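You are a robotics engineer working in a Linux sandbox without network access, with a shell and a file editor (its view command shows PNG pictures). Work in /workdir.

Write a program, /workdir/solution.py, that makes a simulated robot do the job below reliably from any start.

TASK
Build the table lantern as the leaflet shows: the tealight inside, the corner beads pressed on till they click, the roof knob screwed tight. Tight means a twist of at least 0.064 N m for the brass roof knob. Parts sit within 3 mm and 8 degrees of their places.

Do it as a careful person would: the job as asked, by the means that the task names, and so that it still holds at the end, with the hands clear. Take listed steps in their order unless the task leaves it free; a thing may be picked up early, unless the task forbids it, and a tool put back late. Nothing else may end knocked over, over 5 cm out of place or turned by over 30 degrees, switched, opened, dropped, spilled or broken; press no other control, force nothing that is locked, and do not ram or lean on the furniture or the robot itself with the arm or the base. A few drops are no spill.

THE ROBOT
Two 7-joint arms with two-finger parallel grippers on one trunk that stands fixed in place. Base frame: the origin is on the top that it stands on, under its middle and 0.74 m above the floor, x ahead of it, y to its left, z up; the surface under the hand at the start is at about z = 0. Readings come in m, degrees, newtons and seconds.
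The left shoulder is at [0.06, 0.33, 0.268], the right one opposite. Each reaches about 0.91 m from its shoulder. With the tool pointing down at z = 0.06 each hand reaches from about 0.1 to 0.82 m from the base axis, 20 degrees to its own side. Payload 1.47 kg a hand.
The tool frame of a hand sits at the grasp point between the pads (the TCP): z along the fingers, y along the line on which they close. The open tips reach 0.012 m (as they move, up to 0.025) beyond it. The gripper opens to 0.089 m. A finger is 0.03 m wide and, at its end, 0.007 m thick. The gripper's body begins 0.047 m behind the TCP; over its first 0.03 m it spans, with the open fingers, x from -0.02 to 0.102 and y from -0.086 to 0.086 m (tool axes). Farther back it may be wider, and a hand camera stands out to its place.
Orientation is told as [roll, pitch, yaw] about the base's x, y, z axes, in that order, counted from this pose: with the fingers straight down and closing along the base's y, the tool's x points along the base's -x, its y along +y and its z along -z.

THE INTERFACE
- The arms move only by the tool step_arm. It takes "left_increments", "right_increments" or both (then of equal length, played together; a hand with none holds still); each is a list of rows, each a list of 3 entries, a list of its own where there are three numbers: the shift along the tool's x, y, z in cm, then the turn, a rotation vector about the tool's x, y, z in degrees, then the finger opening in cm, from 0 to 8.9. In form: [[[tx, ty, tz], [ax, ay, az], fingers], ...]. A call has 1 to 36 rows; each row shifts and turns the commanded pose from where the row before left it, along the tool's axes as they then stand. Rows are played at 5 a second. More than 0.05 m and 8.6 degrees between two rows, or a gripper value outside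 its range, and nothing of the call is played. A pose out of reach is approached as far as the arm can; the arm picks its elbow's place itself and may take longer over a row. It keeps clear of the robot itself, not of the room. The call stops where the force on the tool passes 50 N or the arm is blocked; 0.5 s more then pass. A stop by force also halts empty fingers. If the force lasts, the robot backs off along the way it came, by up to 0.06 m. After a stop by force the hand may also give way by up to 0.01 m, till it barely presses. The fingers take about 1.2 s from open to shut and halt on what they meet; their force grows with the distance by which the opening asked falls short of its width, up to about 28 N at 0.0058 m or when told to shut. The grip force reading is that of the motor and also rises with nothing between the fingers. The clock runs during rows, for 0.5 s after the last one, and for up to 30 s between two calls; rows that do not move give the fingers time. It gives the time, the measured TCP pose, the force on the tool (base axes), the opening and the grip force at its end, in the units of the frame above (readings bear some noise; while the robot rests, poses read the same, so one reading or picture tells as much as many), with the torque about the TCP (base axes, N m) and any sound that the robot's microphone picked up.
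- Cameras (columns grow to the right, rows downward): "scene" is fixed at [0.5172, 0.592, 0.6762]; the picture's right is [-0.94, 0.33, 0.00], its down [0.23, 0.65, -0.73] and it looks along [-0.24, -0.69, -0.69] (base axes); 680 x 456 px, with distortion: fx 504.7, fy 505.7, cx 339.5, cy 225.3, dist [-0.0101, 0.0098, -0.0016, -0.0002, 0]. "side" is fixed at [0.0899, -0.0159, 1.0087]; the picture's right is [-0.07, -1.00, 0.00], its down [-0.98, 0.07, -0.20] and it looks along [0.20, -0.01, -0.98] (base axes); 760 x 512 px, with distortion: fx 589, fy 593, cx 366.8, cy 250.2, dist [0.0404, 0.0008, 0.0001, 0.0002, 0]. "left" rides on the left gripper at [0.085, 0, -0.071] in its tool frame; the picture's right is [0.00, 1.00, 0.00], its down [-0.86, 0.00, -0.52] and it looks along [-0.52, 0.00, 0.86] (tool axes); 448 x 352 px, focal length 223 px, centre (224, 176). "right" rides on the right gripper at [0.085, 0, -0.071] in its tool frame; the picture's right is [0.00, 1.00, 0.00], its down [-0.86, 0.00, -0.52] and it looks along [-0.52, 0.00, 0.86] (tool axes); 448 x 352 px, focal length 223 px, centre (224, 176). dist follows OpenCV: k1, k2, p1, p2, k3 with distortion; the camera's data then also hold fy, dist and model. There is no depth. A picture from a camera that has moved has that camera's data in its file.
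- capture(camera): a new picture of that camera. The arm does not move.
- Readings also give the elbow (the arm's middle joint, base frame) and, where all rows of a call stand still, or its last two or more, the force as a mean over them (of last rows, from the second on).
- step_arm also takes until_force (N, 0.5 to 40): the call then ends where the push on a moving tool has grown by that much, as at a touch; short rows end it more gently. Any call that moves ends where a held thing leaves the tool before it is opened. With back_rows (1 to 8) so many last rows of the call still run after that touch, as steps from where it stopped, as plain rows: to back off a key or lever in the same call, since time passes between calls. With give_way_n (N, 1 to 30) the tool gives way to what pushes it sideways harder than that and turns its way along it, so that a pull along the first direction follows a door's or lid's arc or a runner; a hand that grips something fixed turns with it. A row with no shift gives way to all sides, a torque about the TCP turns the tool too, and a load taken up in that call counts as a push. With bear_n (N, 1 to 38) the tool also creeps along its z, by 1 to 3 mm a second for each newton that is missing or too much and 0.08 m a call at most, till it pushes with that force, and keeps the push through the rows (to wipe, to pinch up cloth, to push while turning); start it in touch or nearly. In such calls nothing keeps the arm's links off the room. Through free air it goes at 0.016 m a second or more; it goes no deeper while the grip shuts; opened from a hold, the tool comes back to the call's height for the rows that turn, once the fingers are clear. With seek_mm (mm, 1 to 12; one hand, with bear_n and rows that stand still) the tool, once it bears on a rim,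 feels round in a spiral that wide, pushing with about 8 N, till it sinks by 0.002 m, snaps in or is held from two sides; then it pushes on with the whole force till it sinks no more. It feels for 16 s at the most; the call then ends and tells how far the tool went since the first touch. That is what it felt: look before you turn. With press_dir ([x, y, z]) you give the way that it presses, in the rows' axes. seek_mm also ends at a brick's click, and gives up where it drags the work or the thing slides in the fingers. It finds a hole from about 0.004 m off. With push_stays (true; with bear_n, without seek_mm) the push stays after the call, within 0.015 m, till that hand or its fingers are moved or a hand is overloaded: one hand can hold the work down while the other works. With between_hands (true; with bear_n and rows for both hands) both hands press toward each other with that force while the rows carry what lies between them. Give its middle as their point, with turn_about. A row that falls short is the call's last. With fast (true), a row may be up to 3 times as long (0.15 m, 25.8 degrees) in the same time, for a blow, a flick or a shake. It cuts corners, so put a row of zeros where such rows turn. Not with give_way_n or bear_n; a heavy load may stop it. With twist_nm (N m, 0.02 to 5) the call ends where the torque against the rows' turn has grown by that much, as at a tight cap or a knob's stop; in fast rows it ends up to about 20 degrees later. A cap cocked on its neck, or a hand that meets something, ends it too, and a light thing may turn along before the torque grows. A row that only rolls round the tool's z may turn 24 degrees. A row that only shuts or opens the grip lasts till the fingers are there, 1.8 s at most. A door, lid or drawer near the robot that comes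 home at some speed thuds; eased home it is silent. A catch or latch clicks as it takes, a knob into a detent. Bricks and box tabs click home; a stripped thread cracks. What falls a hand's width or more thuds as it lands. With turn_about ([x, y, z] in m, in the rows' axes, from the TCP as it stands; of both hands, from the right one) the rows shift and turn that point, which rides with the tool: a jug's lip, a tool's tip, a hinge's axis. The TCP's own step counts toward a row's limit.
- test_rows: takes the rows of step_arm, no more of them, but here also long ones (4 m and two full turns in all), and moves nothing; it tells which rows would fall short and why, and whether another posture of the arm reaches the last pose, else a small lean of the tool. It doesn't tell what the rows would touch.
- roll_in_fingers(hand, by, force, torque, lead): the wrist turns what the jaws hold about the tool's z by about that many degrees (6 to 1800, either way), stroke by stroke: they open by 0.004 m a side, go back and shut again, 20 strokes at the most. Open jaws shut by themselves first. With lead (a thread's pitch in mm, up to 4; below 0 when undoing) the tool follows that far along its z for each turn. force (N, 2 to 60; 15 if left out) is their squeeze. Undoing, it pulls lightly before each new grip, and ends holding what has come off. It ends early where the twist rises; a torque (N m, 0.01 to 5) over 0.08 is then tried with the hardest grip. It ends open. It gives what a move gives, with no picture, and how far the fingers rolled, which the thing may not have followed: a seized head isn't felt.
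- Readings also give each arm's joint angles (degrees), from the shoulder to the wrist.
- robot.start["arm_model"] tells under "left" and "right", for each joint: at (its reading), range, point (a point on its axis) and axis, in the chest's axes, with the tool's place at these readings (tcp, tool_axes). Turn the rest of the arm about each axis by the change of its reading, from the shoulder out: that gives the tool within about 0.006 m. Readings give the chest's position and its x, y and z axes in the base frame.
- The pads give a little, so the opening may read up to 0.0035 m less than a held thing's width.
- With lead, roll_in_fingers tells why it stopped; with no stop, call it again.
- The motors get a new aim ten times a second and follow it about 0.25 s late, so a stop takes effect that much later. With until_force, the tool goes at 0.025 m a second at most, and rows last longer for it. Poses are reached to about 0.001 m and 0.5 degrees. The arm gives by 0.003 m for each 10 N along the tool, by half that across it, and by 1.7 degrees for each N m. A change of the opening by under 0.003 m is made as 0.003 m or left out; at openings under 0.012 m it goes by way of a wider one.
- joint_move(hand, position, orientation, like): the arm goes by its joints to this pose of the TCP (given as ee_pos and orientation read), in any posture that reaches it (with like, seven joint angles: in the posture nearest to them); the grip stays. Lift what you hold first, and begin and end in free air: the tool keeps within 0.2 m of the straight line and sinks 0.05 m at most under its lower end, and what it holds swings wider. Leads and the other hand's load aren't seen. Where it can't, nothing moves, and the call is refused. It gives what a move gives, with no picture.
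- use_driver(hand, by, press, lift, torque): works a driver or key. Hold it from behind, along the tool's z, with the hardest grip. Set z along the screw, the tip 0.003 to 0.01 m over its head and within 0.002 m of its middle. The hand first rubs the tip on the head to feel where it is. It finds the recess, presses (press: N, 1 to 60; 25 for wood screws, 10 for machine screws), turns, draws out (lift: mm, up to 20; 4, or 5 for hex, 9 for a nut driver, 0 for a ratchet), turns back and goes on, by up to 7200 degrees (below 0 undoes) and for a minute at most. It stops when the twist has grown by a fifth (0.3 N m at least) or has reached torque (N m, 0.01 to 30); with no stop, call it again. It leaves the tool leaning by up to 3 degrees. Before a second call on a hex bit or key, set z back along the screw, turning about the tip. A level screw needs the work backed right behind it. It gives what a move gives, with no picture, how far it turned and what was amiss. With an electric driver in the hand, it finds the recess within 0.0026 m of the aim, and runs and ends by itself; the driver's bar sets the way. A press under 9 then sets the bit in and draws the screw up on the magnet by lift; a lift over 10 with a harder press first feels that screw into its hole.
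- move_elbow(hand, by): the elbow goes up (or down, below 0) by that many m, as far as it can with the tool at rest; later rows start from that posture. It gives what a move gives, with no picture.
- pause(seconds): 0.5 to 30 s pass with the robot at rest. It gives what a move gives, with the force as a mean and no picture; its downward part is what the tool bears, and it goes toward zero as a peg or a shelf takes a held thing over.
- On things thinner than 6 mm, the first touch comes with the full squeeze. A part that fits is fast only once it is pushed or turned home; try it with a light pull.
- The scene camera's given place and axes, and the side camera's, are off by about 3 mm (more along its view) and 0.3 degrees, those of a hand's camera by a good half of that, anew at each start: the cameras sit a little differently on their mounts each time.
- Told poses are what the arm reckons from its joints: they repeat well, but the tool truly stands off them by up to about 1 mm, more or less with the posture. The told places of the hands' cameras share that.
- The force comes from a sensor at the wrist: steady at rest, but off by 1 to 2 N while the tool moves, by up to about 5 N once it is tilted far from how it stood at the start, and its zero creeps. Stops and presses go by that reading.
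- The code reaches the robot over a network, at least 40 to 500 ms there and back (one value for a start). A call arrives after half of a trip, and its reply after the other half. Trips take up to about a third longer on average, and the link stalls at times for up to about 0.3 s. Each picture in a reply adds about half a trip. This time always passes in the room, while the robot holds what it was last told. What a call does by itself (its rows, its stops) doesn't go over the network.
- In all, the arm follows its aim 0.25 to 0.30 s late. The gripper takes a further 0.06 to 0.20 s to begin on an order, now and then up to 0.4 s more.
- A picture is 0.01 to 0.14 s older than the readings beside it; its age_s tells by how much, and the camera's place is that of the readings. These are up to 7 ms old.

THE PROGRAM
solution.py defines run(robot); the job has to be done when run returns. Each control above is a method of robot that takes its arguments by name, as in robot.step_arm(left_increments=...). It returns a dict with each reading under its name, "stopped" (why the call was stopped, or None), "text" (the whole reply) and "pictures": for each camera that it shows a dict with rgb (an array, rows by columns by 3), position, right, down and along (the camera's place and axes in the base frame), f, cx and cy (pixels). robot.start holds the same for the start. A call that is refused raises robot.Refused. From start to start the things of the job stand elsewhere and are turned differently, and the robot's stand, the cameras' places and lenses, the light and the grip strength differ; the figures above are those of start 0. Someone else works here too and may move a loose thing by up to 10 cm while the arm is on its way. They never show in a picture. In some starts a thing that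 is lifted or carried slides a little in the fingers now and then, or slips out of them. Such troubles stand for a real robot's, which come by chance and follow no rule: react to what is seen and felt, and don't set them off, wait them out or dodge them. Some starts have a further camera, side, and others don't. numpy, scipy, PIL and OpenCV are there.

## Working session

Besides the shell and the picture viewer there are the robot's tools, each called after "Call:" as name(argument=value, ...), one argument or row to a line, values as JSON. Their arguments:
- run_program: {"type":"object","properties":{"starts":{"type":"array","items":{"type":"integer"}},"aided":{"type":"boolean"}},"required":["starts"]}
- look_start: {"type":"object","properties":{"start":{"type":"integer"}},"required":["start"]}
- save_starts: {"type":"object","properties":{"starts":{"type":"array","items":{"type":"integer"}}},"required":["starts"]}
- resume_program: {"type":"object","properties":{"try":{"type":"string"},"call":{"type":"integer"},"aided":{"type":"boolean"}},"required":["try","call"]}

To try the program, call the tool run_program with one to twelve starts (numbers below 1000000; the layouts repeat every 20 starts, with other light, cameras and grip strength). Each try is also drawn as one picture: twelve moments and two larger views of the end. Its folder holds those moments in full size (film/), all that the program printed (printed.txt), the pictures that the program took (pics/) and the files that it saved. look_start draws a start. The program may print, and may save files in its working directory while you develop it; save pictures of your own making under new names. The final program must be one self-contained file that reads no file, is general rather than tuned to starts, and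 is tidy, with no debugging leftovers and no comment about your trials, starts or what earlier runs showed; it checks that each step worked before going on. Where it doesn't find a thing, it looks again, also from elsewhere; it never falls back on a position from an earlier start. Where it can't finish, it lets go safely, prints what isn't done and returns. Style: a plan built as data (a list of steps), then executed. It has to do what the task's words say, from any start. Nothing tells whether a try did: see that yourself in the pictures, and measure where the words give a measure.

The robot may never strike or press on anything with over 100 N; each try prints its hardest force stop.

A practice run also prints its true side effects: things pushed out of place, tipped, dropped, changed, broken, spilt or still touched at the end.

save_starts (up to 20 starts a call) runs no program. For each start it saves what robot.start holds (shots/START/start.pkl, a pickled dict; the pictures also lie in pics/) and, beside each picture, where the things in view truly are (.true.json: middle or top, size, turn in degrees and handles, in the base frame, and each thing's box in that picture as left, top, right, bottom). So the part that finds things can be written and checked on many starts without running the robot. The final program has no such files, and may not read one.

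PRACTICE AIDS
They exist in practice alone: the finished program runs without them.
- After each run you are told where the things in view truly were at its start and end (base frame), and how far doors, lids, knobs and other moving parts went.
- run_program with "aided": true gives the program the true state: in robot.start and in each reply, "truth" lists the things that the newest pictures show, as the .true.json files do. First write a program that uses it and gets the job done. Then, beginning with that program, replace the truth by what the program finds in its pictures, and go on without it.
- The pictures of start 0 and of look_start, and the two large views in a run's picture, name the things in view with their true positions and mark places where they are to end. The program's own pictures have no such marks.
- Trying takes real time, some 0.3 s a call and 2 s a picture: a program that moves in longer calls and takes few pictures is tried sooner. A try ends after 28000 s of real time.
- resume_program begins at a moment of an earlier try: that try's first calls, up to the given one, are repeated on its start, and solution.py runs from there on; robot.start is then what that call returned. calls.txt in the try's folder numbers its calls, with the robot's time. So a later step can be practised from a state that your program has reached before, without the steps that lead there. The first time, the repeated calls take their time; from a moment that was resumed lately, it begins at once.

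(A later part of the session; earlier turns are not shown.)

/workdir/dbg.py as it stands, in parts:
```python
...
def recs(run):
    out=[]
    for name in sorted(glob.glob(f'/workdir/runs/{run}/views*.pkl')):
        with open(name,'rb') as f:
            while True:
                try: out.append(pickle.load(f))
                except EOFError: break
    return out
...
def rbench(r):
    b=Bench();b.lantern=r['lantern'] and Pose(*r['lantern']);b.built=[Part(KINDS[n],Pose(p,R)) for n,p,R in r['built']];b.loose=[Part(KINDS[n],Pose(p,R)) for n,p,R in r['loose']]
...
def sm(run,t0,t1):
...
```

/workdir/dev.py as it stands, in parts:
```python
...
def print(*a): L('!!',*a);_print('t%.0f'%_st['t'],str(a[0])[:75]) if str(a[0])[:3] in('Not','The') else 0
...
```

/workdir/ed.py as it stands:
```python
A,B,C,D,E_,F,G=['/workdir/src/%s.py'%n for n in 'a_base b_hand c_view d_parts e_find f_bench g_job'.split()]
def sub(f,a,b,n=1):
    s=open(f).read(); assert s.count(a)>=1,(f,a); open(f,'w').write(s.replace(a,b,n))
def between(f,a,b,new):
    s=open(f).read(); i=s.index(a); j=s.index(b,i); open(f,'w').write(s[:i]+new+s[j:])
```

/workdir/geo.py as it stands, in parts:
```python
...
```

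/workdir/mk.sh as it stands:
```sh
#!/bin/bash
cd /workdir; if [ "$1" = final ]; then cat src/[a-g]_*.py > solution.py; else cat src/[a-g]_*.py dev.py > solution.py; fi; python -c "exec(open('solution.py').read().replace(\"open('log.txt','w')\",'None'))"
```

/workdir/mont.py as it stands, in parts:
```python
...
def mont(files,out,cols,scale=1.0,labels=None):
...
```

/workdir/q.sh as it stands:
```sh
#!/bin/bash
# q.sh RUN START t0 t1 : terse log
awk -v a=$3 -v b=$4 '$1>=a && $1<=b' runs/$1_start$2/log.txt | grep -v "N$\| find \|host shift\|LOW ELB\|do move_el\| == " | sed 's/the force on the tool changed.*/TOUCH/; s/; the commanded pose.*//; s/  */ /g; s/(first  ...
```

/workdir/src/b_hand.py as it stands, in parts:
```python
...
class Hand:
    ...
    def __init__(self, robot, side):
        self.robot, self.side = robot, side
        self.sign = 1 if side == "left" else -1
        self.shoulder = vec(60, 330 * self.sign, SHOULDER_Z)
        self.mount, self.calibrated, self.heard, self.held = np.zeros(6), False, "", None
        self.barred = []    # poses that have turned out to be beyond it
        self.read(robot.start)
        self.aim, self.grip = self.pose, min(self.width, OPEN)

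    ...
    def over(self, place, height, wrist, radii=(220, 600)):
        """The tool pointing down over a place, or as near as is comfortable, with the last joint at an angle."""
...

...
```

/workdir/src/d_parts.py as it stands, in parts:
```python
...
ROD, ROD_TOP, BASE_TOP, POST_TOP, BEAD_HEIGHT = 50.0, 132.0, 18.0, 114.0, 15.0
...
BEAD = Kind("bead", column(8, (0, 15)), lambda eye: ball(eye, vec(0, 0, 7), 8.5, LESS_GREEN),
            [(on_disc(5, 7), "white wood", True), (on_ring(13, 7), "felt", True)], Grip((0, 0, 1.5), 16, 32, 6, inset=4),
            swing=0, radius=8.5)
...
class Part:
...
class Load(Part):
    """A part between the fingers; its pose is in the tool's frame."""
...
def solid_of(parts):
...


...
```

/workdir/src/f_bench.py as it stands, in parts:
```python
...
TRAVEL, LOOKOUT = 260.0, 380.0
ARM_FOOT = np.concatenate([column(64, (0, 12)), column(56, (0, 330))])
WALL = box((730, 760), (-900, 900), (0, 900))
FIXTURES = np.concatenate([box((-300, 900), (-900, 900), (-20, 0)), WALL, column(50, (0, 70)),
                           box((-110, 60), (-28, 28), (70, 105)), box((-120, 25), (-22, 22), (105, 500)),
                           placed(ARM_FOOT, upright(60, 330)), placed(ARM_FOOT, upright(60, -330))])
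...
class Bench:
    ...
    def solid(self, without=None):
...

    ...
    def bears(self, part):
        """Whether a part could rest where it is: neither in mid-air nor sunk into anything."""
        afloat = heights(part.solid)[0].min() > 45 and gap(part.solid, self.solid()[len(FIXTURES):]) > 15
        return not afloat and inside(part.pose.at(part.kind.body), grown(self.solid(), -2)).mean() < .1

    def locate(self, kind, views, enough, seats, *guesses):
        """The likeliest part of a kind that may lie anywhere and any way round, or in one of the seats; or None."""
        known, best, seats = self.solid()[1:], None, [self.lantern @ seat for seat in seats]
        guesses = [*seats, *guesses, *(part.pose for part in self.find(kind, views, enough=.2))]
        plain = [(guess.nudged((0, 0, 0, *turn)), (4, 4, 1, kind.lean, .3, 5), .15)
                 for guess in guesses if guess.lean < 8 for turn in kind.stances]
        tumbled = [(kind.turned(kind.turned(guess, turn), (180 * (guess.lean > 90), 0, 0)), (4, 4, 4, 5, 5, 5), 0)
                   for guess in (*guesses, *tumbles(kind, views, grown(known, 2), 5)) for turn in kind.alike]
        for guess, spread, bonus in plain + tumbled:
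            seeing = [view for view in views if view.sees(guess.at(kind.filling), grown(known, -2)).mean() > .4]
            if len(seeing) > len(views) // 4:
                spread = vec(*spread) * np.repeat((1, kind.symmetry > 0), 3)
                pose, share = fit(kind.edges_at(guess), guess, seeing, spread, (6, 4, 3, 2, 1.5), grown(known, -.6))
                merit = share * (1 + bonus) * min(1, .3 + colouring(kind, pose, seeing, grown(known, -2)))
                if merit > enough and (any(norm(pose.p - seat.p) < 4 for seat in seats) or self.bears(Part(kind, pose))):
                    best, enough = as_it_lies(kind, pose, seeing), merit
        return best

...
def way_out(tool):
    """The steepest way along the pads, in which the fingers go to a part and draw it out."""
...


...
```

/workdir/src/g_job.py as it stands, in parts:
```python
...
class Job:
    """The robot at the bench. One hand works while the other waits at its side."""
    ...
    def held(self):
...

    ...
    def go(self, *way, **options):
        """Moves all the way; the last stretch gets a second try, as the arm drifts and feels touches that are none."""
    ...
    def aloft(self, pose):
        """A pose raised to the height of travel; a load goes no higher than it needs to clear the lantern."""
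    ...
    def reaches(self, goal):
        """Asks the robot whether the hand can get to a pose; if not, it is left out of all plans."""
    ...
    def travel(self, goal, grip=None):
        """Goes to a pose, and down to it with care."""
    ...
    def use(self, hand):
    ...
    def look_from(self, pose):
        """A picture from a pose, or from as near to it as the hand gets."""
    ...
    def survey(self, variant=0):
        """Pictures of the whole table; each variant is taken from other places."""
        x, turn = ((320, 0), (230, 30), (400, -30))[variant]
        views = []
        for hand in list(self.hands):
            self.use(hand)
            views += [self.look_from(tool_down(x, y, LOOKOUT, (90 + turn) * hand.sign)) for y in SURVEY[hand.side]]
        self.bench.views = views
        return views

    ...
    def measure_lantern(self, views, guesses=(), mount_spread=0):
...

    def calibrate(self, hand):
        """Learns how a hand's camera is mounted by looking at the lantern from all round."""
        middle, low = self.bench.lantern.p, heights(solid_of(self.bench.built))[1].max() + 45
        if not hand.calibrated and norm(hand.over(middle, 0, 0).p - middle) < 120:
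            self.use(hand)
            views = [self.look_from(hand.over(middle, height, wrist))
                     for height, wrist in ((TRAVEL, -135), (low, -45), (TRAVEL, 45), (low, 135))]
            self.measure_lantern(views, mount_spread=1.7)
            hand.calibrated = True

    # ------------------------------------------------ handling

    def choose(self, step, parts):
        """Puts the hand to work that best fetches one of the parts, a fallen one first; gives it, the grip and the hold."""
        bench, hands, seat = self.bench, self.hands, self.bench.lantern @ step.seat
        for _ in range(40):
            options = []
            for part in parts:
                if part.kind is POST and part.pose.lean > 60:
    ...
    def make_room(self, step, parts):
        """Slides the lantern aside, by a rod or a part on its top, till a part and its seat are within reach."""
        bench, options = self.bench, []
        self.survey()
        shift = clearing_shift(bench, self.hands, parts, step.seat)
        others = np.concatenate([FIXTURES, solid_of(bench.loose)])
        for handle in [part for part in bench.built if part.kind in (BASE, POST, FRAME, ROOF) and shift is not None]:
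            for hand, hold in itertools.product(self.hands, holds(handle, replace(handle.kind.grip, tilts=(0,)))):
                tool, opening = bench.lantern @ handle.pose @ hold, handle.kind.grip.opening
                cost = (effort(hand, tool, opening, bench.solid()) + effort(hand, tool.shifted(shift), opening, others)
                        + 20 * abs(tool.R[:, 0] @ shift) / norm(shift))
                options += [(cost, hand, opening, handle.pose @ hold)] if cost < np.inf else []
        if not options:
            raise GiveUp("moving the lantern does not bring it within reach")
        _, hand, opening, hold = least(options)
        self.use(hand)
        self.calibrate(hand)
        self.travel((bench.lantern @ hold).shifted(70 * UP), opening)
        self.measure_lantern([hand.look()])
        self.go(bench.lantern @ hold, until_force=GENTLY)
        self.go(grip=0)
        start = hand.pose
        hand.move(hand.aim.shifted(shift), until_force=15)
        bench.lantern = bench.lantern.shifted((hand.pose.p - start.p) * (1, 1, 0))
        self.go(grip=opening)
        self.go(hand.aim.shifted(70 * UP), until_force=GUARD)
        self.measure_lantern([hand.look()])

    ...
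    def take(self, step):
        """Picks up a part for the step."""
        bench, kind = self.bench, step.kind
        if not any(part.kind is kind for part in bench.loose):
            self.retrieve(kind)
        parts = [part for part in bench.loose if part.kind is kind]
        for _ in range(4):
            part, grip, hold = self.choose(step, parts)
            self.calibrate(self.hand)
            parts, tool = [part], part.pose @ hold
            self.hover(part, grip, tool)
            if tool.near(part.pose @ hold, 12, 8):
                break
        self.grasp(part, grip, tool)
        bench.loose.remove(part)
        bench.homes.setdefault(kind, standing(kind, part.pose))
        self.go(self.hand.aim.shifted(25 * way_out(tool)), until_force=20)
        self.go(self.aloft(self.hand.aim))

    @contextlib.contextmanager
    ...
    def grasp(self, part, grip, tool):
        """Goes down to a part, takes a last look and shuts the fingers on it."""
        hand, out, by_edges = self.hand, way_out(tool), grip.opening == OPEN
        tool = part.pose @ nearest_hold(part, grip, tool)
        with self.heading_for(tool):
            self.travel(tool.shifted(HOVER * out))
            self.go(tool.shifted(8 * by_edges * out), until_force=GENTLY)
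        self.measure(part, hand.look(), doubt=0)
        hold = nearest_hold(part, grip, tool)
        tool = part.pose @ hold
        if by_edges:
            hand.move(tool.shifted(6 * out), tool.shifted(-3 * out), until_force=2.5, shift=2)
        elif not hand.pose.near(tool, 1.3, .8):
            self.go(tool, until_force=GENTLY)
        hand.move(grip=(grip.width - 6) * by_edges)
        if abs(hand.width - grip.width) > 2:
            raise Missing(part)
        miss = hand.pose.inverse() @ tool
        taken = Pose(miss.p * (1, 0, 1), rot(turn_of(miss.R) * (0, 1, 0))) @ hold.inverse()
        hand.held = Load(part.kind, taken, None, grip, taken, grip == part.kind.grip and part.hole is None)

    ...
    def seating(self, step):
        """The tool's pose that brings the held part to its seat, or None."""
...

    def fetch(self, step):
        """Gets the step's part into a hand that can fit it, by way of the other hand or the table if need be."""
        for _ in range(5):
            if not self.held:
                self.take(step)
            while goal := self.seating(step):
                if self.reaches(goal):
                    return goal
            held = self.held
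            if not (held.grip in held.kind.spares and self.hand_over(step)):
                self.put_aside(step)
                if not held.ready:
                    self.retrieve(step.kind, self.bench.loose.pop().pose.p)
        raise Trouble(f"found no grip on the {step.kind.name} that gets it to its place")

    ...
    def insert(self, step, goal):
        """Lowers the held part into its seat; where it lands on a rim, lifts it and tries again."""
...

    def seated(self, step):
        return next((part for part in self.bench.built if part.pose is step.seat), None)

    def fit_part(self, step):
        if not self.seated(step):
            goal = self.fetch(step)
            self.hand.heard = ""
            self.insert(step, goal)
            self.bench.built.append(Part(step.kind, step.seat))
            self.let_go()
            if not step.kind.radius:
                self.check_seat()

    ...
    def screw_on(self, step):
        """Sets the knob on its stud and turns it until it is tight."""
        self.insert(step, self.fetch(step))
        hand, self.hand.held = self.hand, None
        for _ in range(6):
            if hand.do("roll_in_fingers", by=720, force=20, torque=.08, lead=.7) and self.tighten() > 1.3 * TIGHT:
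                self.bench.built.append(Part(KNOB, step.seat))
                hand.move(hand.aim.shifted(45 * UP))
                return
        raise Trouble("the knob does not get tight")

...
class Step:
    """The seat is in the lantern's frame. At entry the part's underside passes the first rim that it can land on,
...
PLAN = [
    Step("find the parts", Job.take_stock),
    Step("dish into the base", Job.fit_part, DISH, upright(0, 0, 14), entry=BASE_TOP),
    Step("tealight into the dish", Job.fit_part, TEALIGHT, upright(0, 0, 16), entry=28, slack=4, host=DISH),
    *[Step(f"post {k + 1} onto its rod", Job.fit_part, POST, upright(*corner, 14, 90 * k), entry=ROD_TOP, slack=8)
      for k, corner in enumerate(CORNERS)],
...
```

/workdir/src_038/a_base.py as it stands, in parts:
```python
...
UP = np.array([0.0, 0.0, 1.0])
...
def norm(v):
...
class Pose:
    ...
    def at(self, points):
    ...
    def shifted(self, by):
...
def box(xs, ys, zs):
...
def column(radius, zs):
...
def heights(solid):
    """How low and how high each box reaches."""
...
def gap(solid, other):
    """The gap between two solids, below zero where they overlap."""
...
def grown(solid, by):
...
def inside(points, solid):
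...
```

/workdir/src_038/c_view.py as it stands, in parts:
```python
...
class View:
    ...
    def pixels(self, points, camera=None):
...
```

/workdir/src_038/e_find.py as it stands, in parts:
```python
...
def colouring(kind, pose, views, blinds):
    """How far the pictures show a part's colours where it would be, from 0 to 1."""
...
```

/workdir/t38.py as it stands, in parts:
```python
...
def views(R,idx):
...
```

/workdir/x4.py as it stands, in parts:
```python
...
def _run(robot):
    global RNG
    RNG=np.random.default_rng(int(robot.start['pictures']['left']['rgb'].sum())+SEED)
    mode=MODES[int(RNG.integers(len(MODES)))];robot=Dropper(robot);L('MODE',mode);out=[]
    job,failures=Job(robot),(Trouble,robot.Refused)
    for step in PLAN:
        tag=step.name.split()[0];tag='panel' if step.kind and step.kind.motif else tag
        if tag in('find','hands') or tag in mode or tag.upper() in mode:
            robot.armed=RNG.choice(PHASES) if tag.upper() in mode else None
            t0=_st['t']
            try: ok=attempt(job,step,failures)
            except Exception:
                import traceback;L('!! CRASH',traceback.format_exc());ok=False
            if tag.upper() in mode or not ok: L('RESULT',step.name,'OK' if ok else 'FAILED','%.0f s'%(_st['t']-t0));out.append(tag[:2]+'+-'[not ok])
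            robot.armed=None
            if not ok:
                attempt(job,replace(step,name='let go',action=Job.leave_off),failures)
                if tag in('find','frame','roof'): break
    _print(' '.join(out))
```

```bash
cd /workdir && awk '$1>=405 && $1<=431' runs/039_start9/log.txt | cut -c1-120 | head -12; cat > t47.py <<'EOF'
from t38 import *
R=recs('039_start9');idx=[i for i,r in enumerate(R) if 412<r['t']<431];print(idx)
b,_=rbench(R[idx[0]]);V=views(R,idx);st=PLAN[12];print(st.name)
seat=b.lantern@st.seat
SH.clear();p=b.locate(BEAD,V,.35,[st.seat])
for s,P in SH[:1]+sorted(SH,key=lambda a:-a[0])[:6]: print('%.2f/c%.2f/d%.0f'%(s,colouring(BEAD,P,V,grown(b.solid()[1:],-2)),norm(P.p-seat.p)),P.p)
ims=[]
for v in V:
    im=v.image[:,:,::-1].astype(np.uint8).copy()
    for q in (seat.p,p.pose.p): cv2.circle(im,tuple(v.pixels(q+7*UP).astype(int).tolist()),14,(0,0,255))
    ims.append(im)
mont(ims,'v/a.png',2,1.5,['']*4)
EOF
OMP_NUM_THREADS=1 python t47.py
```

```text
  408   look 48 l [290.  23. 181.] yaw -130 tilt 0 q7 99/104 elb 564 w 15.5
  408     held [-0.23 -0.34 -0.72 -0.   -0.    0.  ] share 0.77 (first 0.41) 
  408     lantern [232.35 -17.77   0.26   0.05  -0.04  -9.47] share 0.76 (first 0.76)  
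  408     host shift [0. 0. 0.] 0.7573770491803279
  408 DROP bead hover row 0 [290.  22. 164.]
  412 !! bead 1 pressed on till it clicks: the bead has left the fingers
  425   look 49 l [290.  23. 308.] yaw 67 tilt 0 q7 -60/-60 elb 562 w 88.7
  430   look 50 l [289.  22. 308.] yaw -173 tilt 0 q7 55/60 elb 561 w 88.7
  430     find bead [[-54.0, 336.0, 0.0]]
  430     locate 2 bead c[-53.8 335.5   7.4] lean 0 z[0. 0. 1.] y[0. 1. 0.]  share 0.82 (first 0.00) cpu 1.4
  430     find bead [[-54.0, 336.0, 0.0]]
  430     locate 2 bead c[-53.8 335.4   7.4] lean 0 z[0. 0. 1.] y[0. 1. 0.]  share 0.82 (first 0.00) cpu 1.4
[49, 50]
bead 1 pressed on till it clicks
0.00/c0.75/d486 [-59.06 338.94   0.  ]
0.82/c0.94/d480 [-53.82 335.47  -0.05]
0.82/c0.95/d481 [-54.1  335.68  -0.33]
0.64/c0.81/d278 [ 72.95 196.95 137.44]
0.54/c0.95/d481 [-54.26 335.89   0.  ]
0.46/c0.95/d284 [  71.86 -110.79    0.  ]
0.32/c0.69/d393 [ 158.77 -325.71    0.  ]
```

View /workdir/v/a.png

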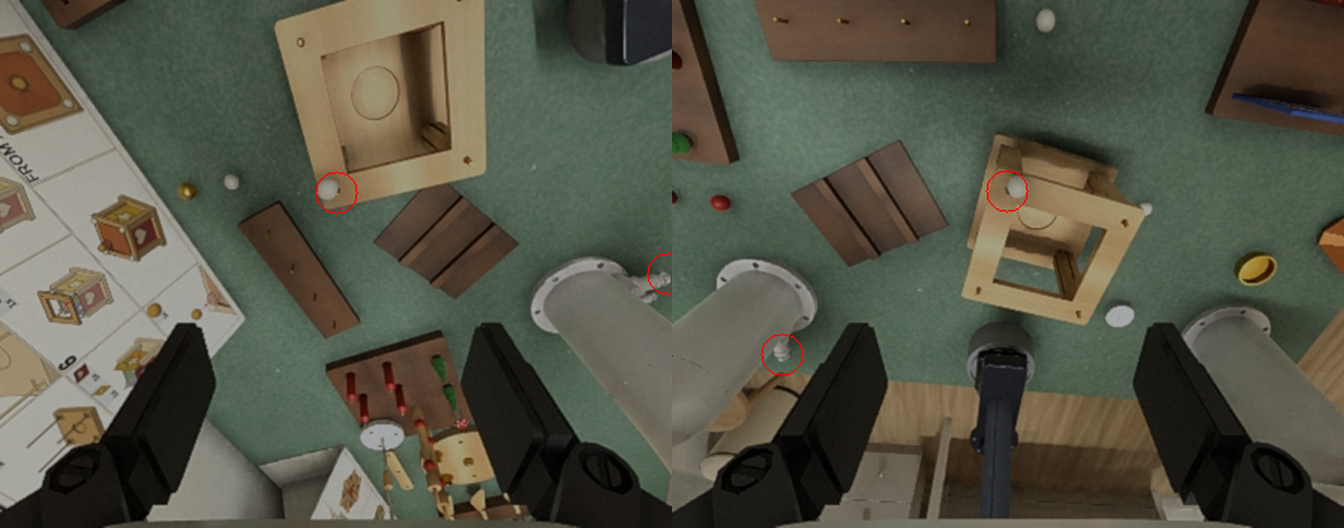

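```bash
cd /workdir && python - <<'EOF'
from ed import *
sub(F,"ARM_FOOT = np.concatenate([column(64, (0, 12)), column(56, (0, 330))])","ARM_FOOT = np.concatenate([column(64, (0, 12)), column(56, (0, 330)), box((-135, 0), (-30, 30), (0, 45))])")
between(F,'''        """Whether a part could rest where''','''    def locate(''','''        """Whether a part could rest where it is: on the table or on things of this job, and not sunk into any."""
        things = np.concatenate([self.solid()[len(FIXTURES):], solid_of(Part(*home) for home in self.homes.items())])
        height = heights(part.solid)[0].min()
        borne = height < 5 + np.ptp(part.kind.body) / 12 or gap(part.solid, things) < (40 if height < 25 else 15)
        return borne and inside(part.pose.at(part.kind.body), grown(self.solid(), -2)).mean() < .1

''')
sub(B,'self.mount, self.calibrated, self.heard, self.held = np.zeros(6), False, "", None','self.mount, self.heard, self.held = np.zeros(6), "", None')
between(G,"    def calibrate(self, hand):","    # ------------------------------------------------ handling","")
sub(G,"        self.calibrate(hand)\n        self.travel((bench","        self.travel((bench")
sub(G,'''        for hand in list(self.hands):
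            self.calibrate(hand)
''',"")
sub(G,"            self.calibrate(self.hand)\n","")
sub(G,'''    def seated(self, step):''','''    def calibrate(self, step):
        """Learns how each hand's camera is mounted by looking at the base from all round."""
        for hand in list(self.hands):
            self.use(hand)
            views = [self.look_from(hand.over(self.bench.lantern.p, height, wrist))
                     for height, wrist in ((TRAVEL, -135), (ROD_TOP + 45, -45), (TRAVEL, 45), (ROD_TOP + 45, 135))]
            self.measure_lantern(views, mount_spread=1.7)

    def seated(self, step):''')
sub(G,'''    Step("dish into''','''    Step("calibrate the hands' cameras", Job.calibrate),
    Step("dish into''')
sub(G,'''        """Picks up a part for the step."""''','''        """Picks up a part for the step; tells whether it did, as a ball that sits on its pin is only gripped."""''')
sub(G,'''        self.go(self.hand.aim.shifted(25 * way_out(tool)), until_force=20)
        self.go(self.aloft(self.hand.aim))
''','''        if kind.radius and self.held.ready and norm(part.pose.p - bench.lantern.at(step.seat.p)) < 6:
            return False
        self.go(self.hand.aim.shifted(25 * way_out(tool)), until_force=20)
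        self.go(self.aloft(self.hand.aim))
        return True
''')
between(G,"    def fetch(self, step):","            held = self.held\n",'''    def bring(self, step):
        """Gets the step's part into its seat, by way of the other hand or the table if need be."""
        for _ in range(5):
            if not (self.held or self.take(step)):
                return
            while goal := self.seating(step):
                if self.reaches(goal):
                    return self.insert(step, goal)
''')
sub(G,'''            goal = self.fetch(step)
            self.hand.heard = ""
            self.insert(step, goal)
''','''            self.bring(step)
''')
sub(G,"        self.insert(step, self.fetch(step))\n","        self.bring(step)\n")
sub(G,"        hand.held = Load(part.kind,","        hand.heard = \"\"\n        hand.held = Load(part.kind,")
EOF
grep -n "heard" src/*.py; sed -i "s/tag in('find','hands')/tag in('find','calibrate','hands')/" x4.py; ./q.sh 039 9 1783 1803; python -c "
from dbg import *
sm('039_start9',1790,1803);sm('039_start9',1868,1877)"
```

```text
src/b_hand.py:51:        self.mount, self.heard, self.held = np.zeros(6), "", None
src/b_hand.py:64:        self.heard += str(reply.get("heard", ""))
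src/g_job.py:359:        hand.heard = ""
src/g_job.py:500:                if "snap" in hand.heard or (force > 12 and hand.pose.p[2] > goal.p[2] + 3):
src/g_job.py:504:            if "snap" in hand.heard:
src/g_job.py:561:        if "snap" not in self.hand.heard:
 1783 choose r roof c[248.2 -428.2 29. ] lean 0 z[0. 0. 1.] y[-0.83 0.55 0. ]  tilt 0/0 w24)
#160  1792 part roof [-1.58 0.28 0.14] s0.96  
#161  1798 part roof [-0.03 0.11 0.19] s0.90  
 1802 text stopped in row 3 right hand): the held thing left the tool
 1802 !! the roof has left the fingers
1792 r goal [ 248 -428  162    0    0 -124] got [ 247 -429  162    0    0 -123] grip=44 until=6.0  F [0.5, 0.5, -0.1] w 44 q7 -45
1793 r goal [ 247 -429  162    0    0 -123] got [ 246 -429  162    0    0 -123]  F [0.5, 0.2, 0.1] w 44 q7 -45
1798 r goal [ 247 -429   62    0    0 -123] got [ 247 -430   61    0    0 -123] until=4.0  F [0.3, 0.3, -0.2] w 44 q7 -42
1799 r goal None got [ 247 -430   62    0    0 -123] grip=0  F [0.0, 0.7, 0.4] w 24 q7 -42
1801 r goal [ 247 -430   87    0    0 -123] got [ 246 -430   87    0    0 -123] until=20  F [0.3, 0.6, -1.1] w 24 q7 -44
1802 r goal [ 246 -430  222    0    0 -123] got [ 246 -429  221    0    0 -123] STOP F [0.6, 0.6, -0.5] w 0 q7 -45
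1871 r goal [ 252 -410   62    0    0  101] got [ 252 -410   62    0    0  101] until=4.0  F [0.1, 0.6, -0.1] w 44 q7 69
1873 r goal None got [ 252 -410   62    0    0  101] grip=0  F [0.3, 0.9, -0.1] w 24 q7 69
1874 r goal [ 252 -410   87    0    0  101] got [ 252 -410   87    0    0  101] until=20  F [0.4, 0.5, -1.3] w 24 q7 69
1876 r goal [ 252 -410  222    0    0  101] got [ 252 -410  222    0    0  101] STOP F [0.5, 0.7, -0.1] w 0 q7 69
1877 r goal None got [ 252 -410  222    0    0  101] grip=14.0  F [0.4, 0.5, -0.3] w 14 q7 69
```

```bash
cd /workdir && python - <<'EOF'
from ed import *
sub(G,'        hand.heard = ""\n','        hand.heard = self.hands[1].heard = ""\n')
EOF
./mk.sh && rm -rf src_032 src_035 && cp -r src src_040; df -h /workdir | tail -1
```

```text
/dev/vda        252G  6.1G   76G   8% /
```

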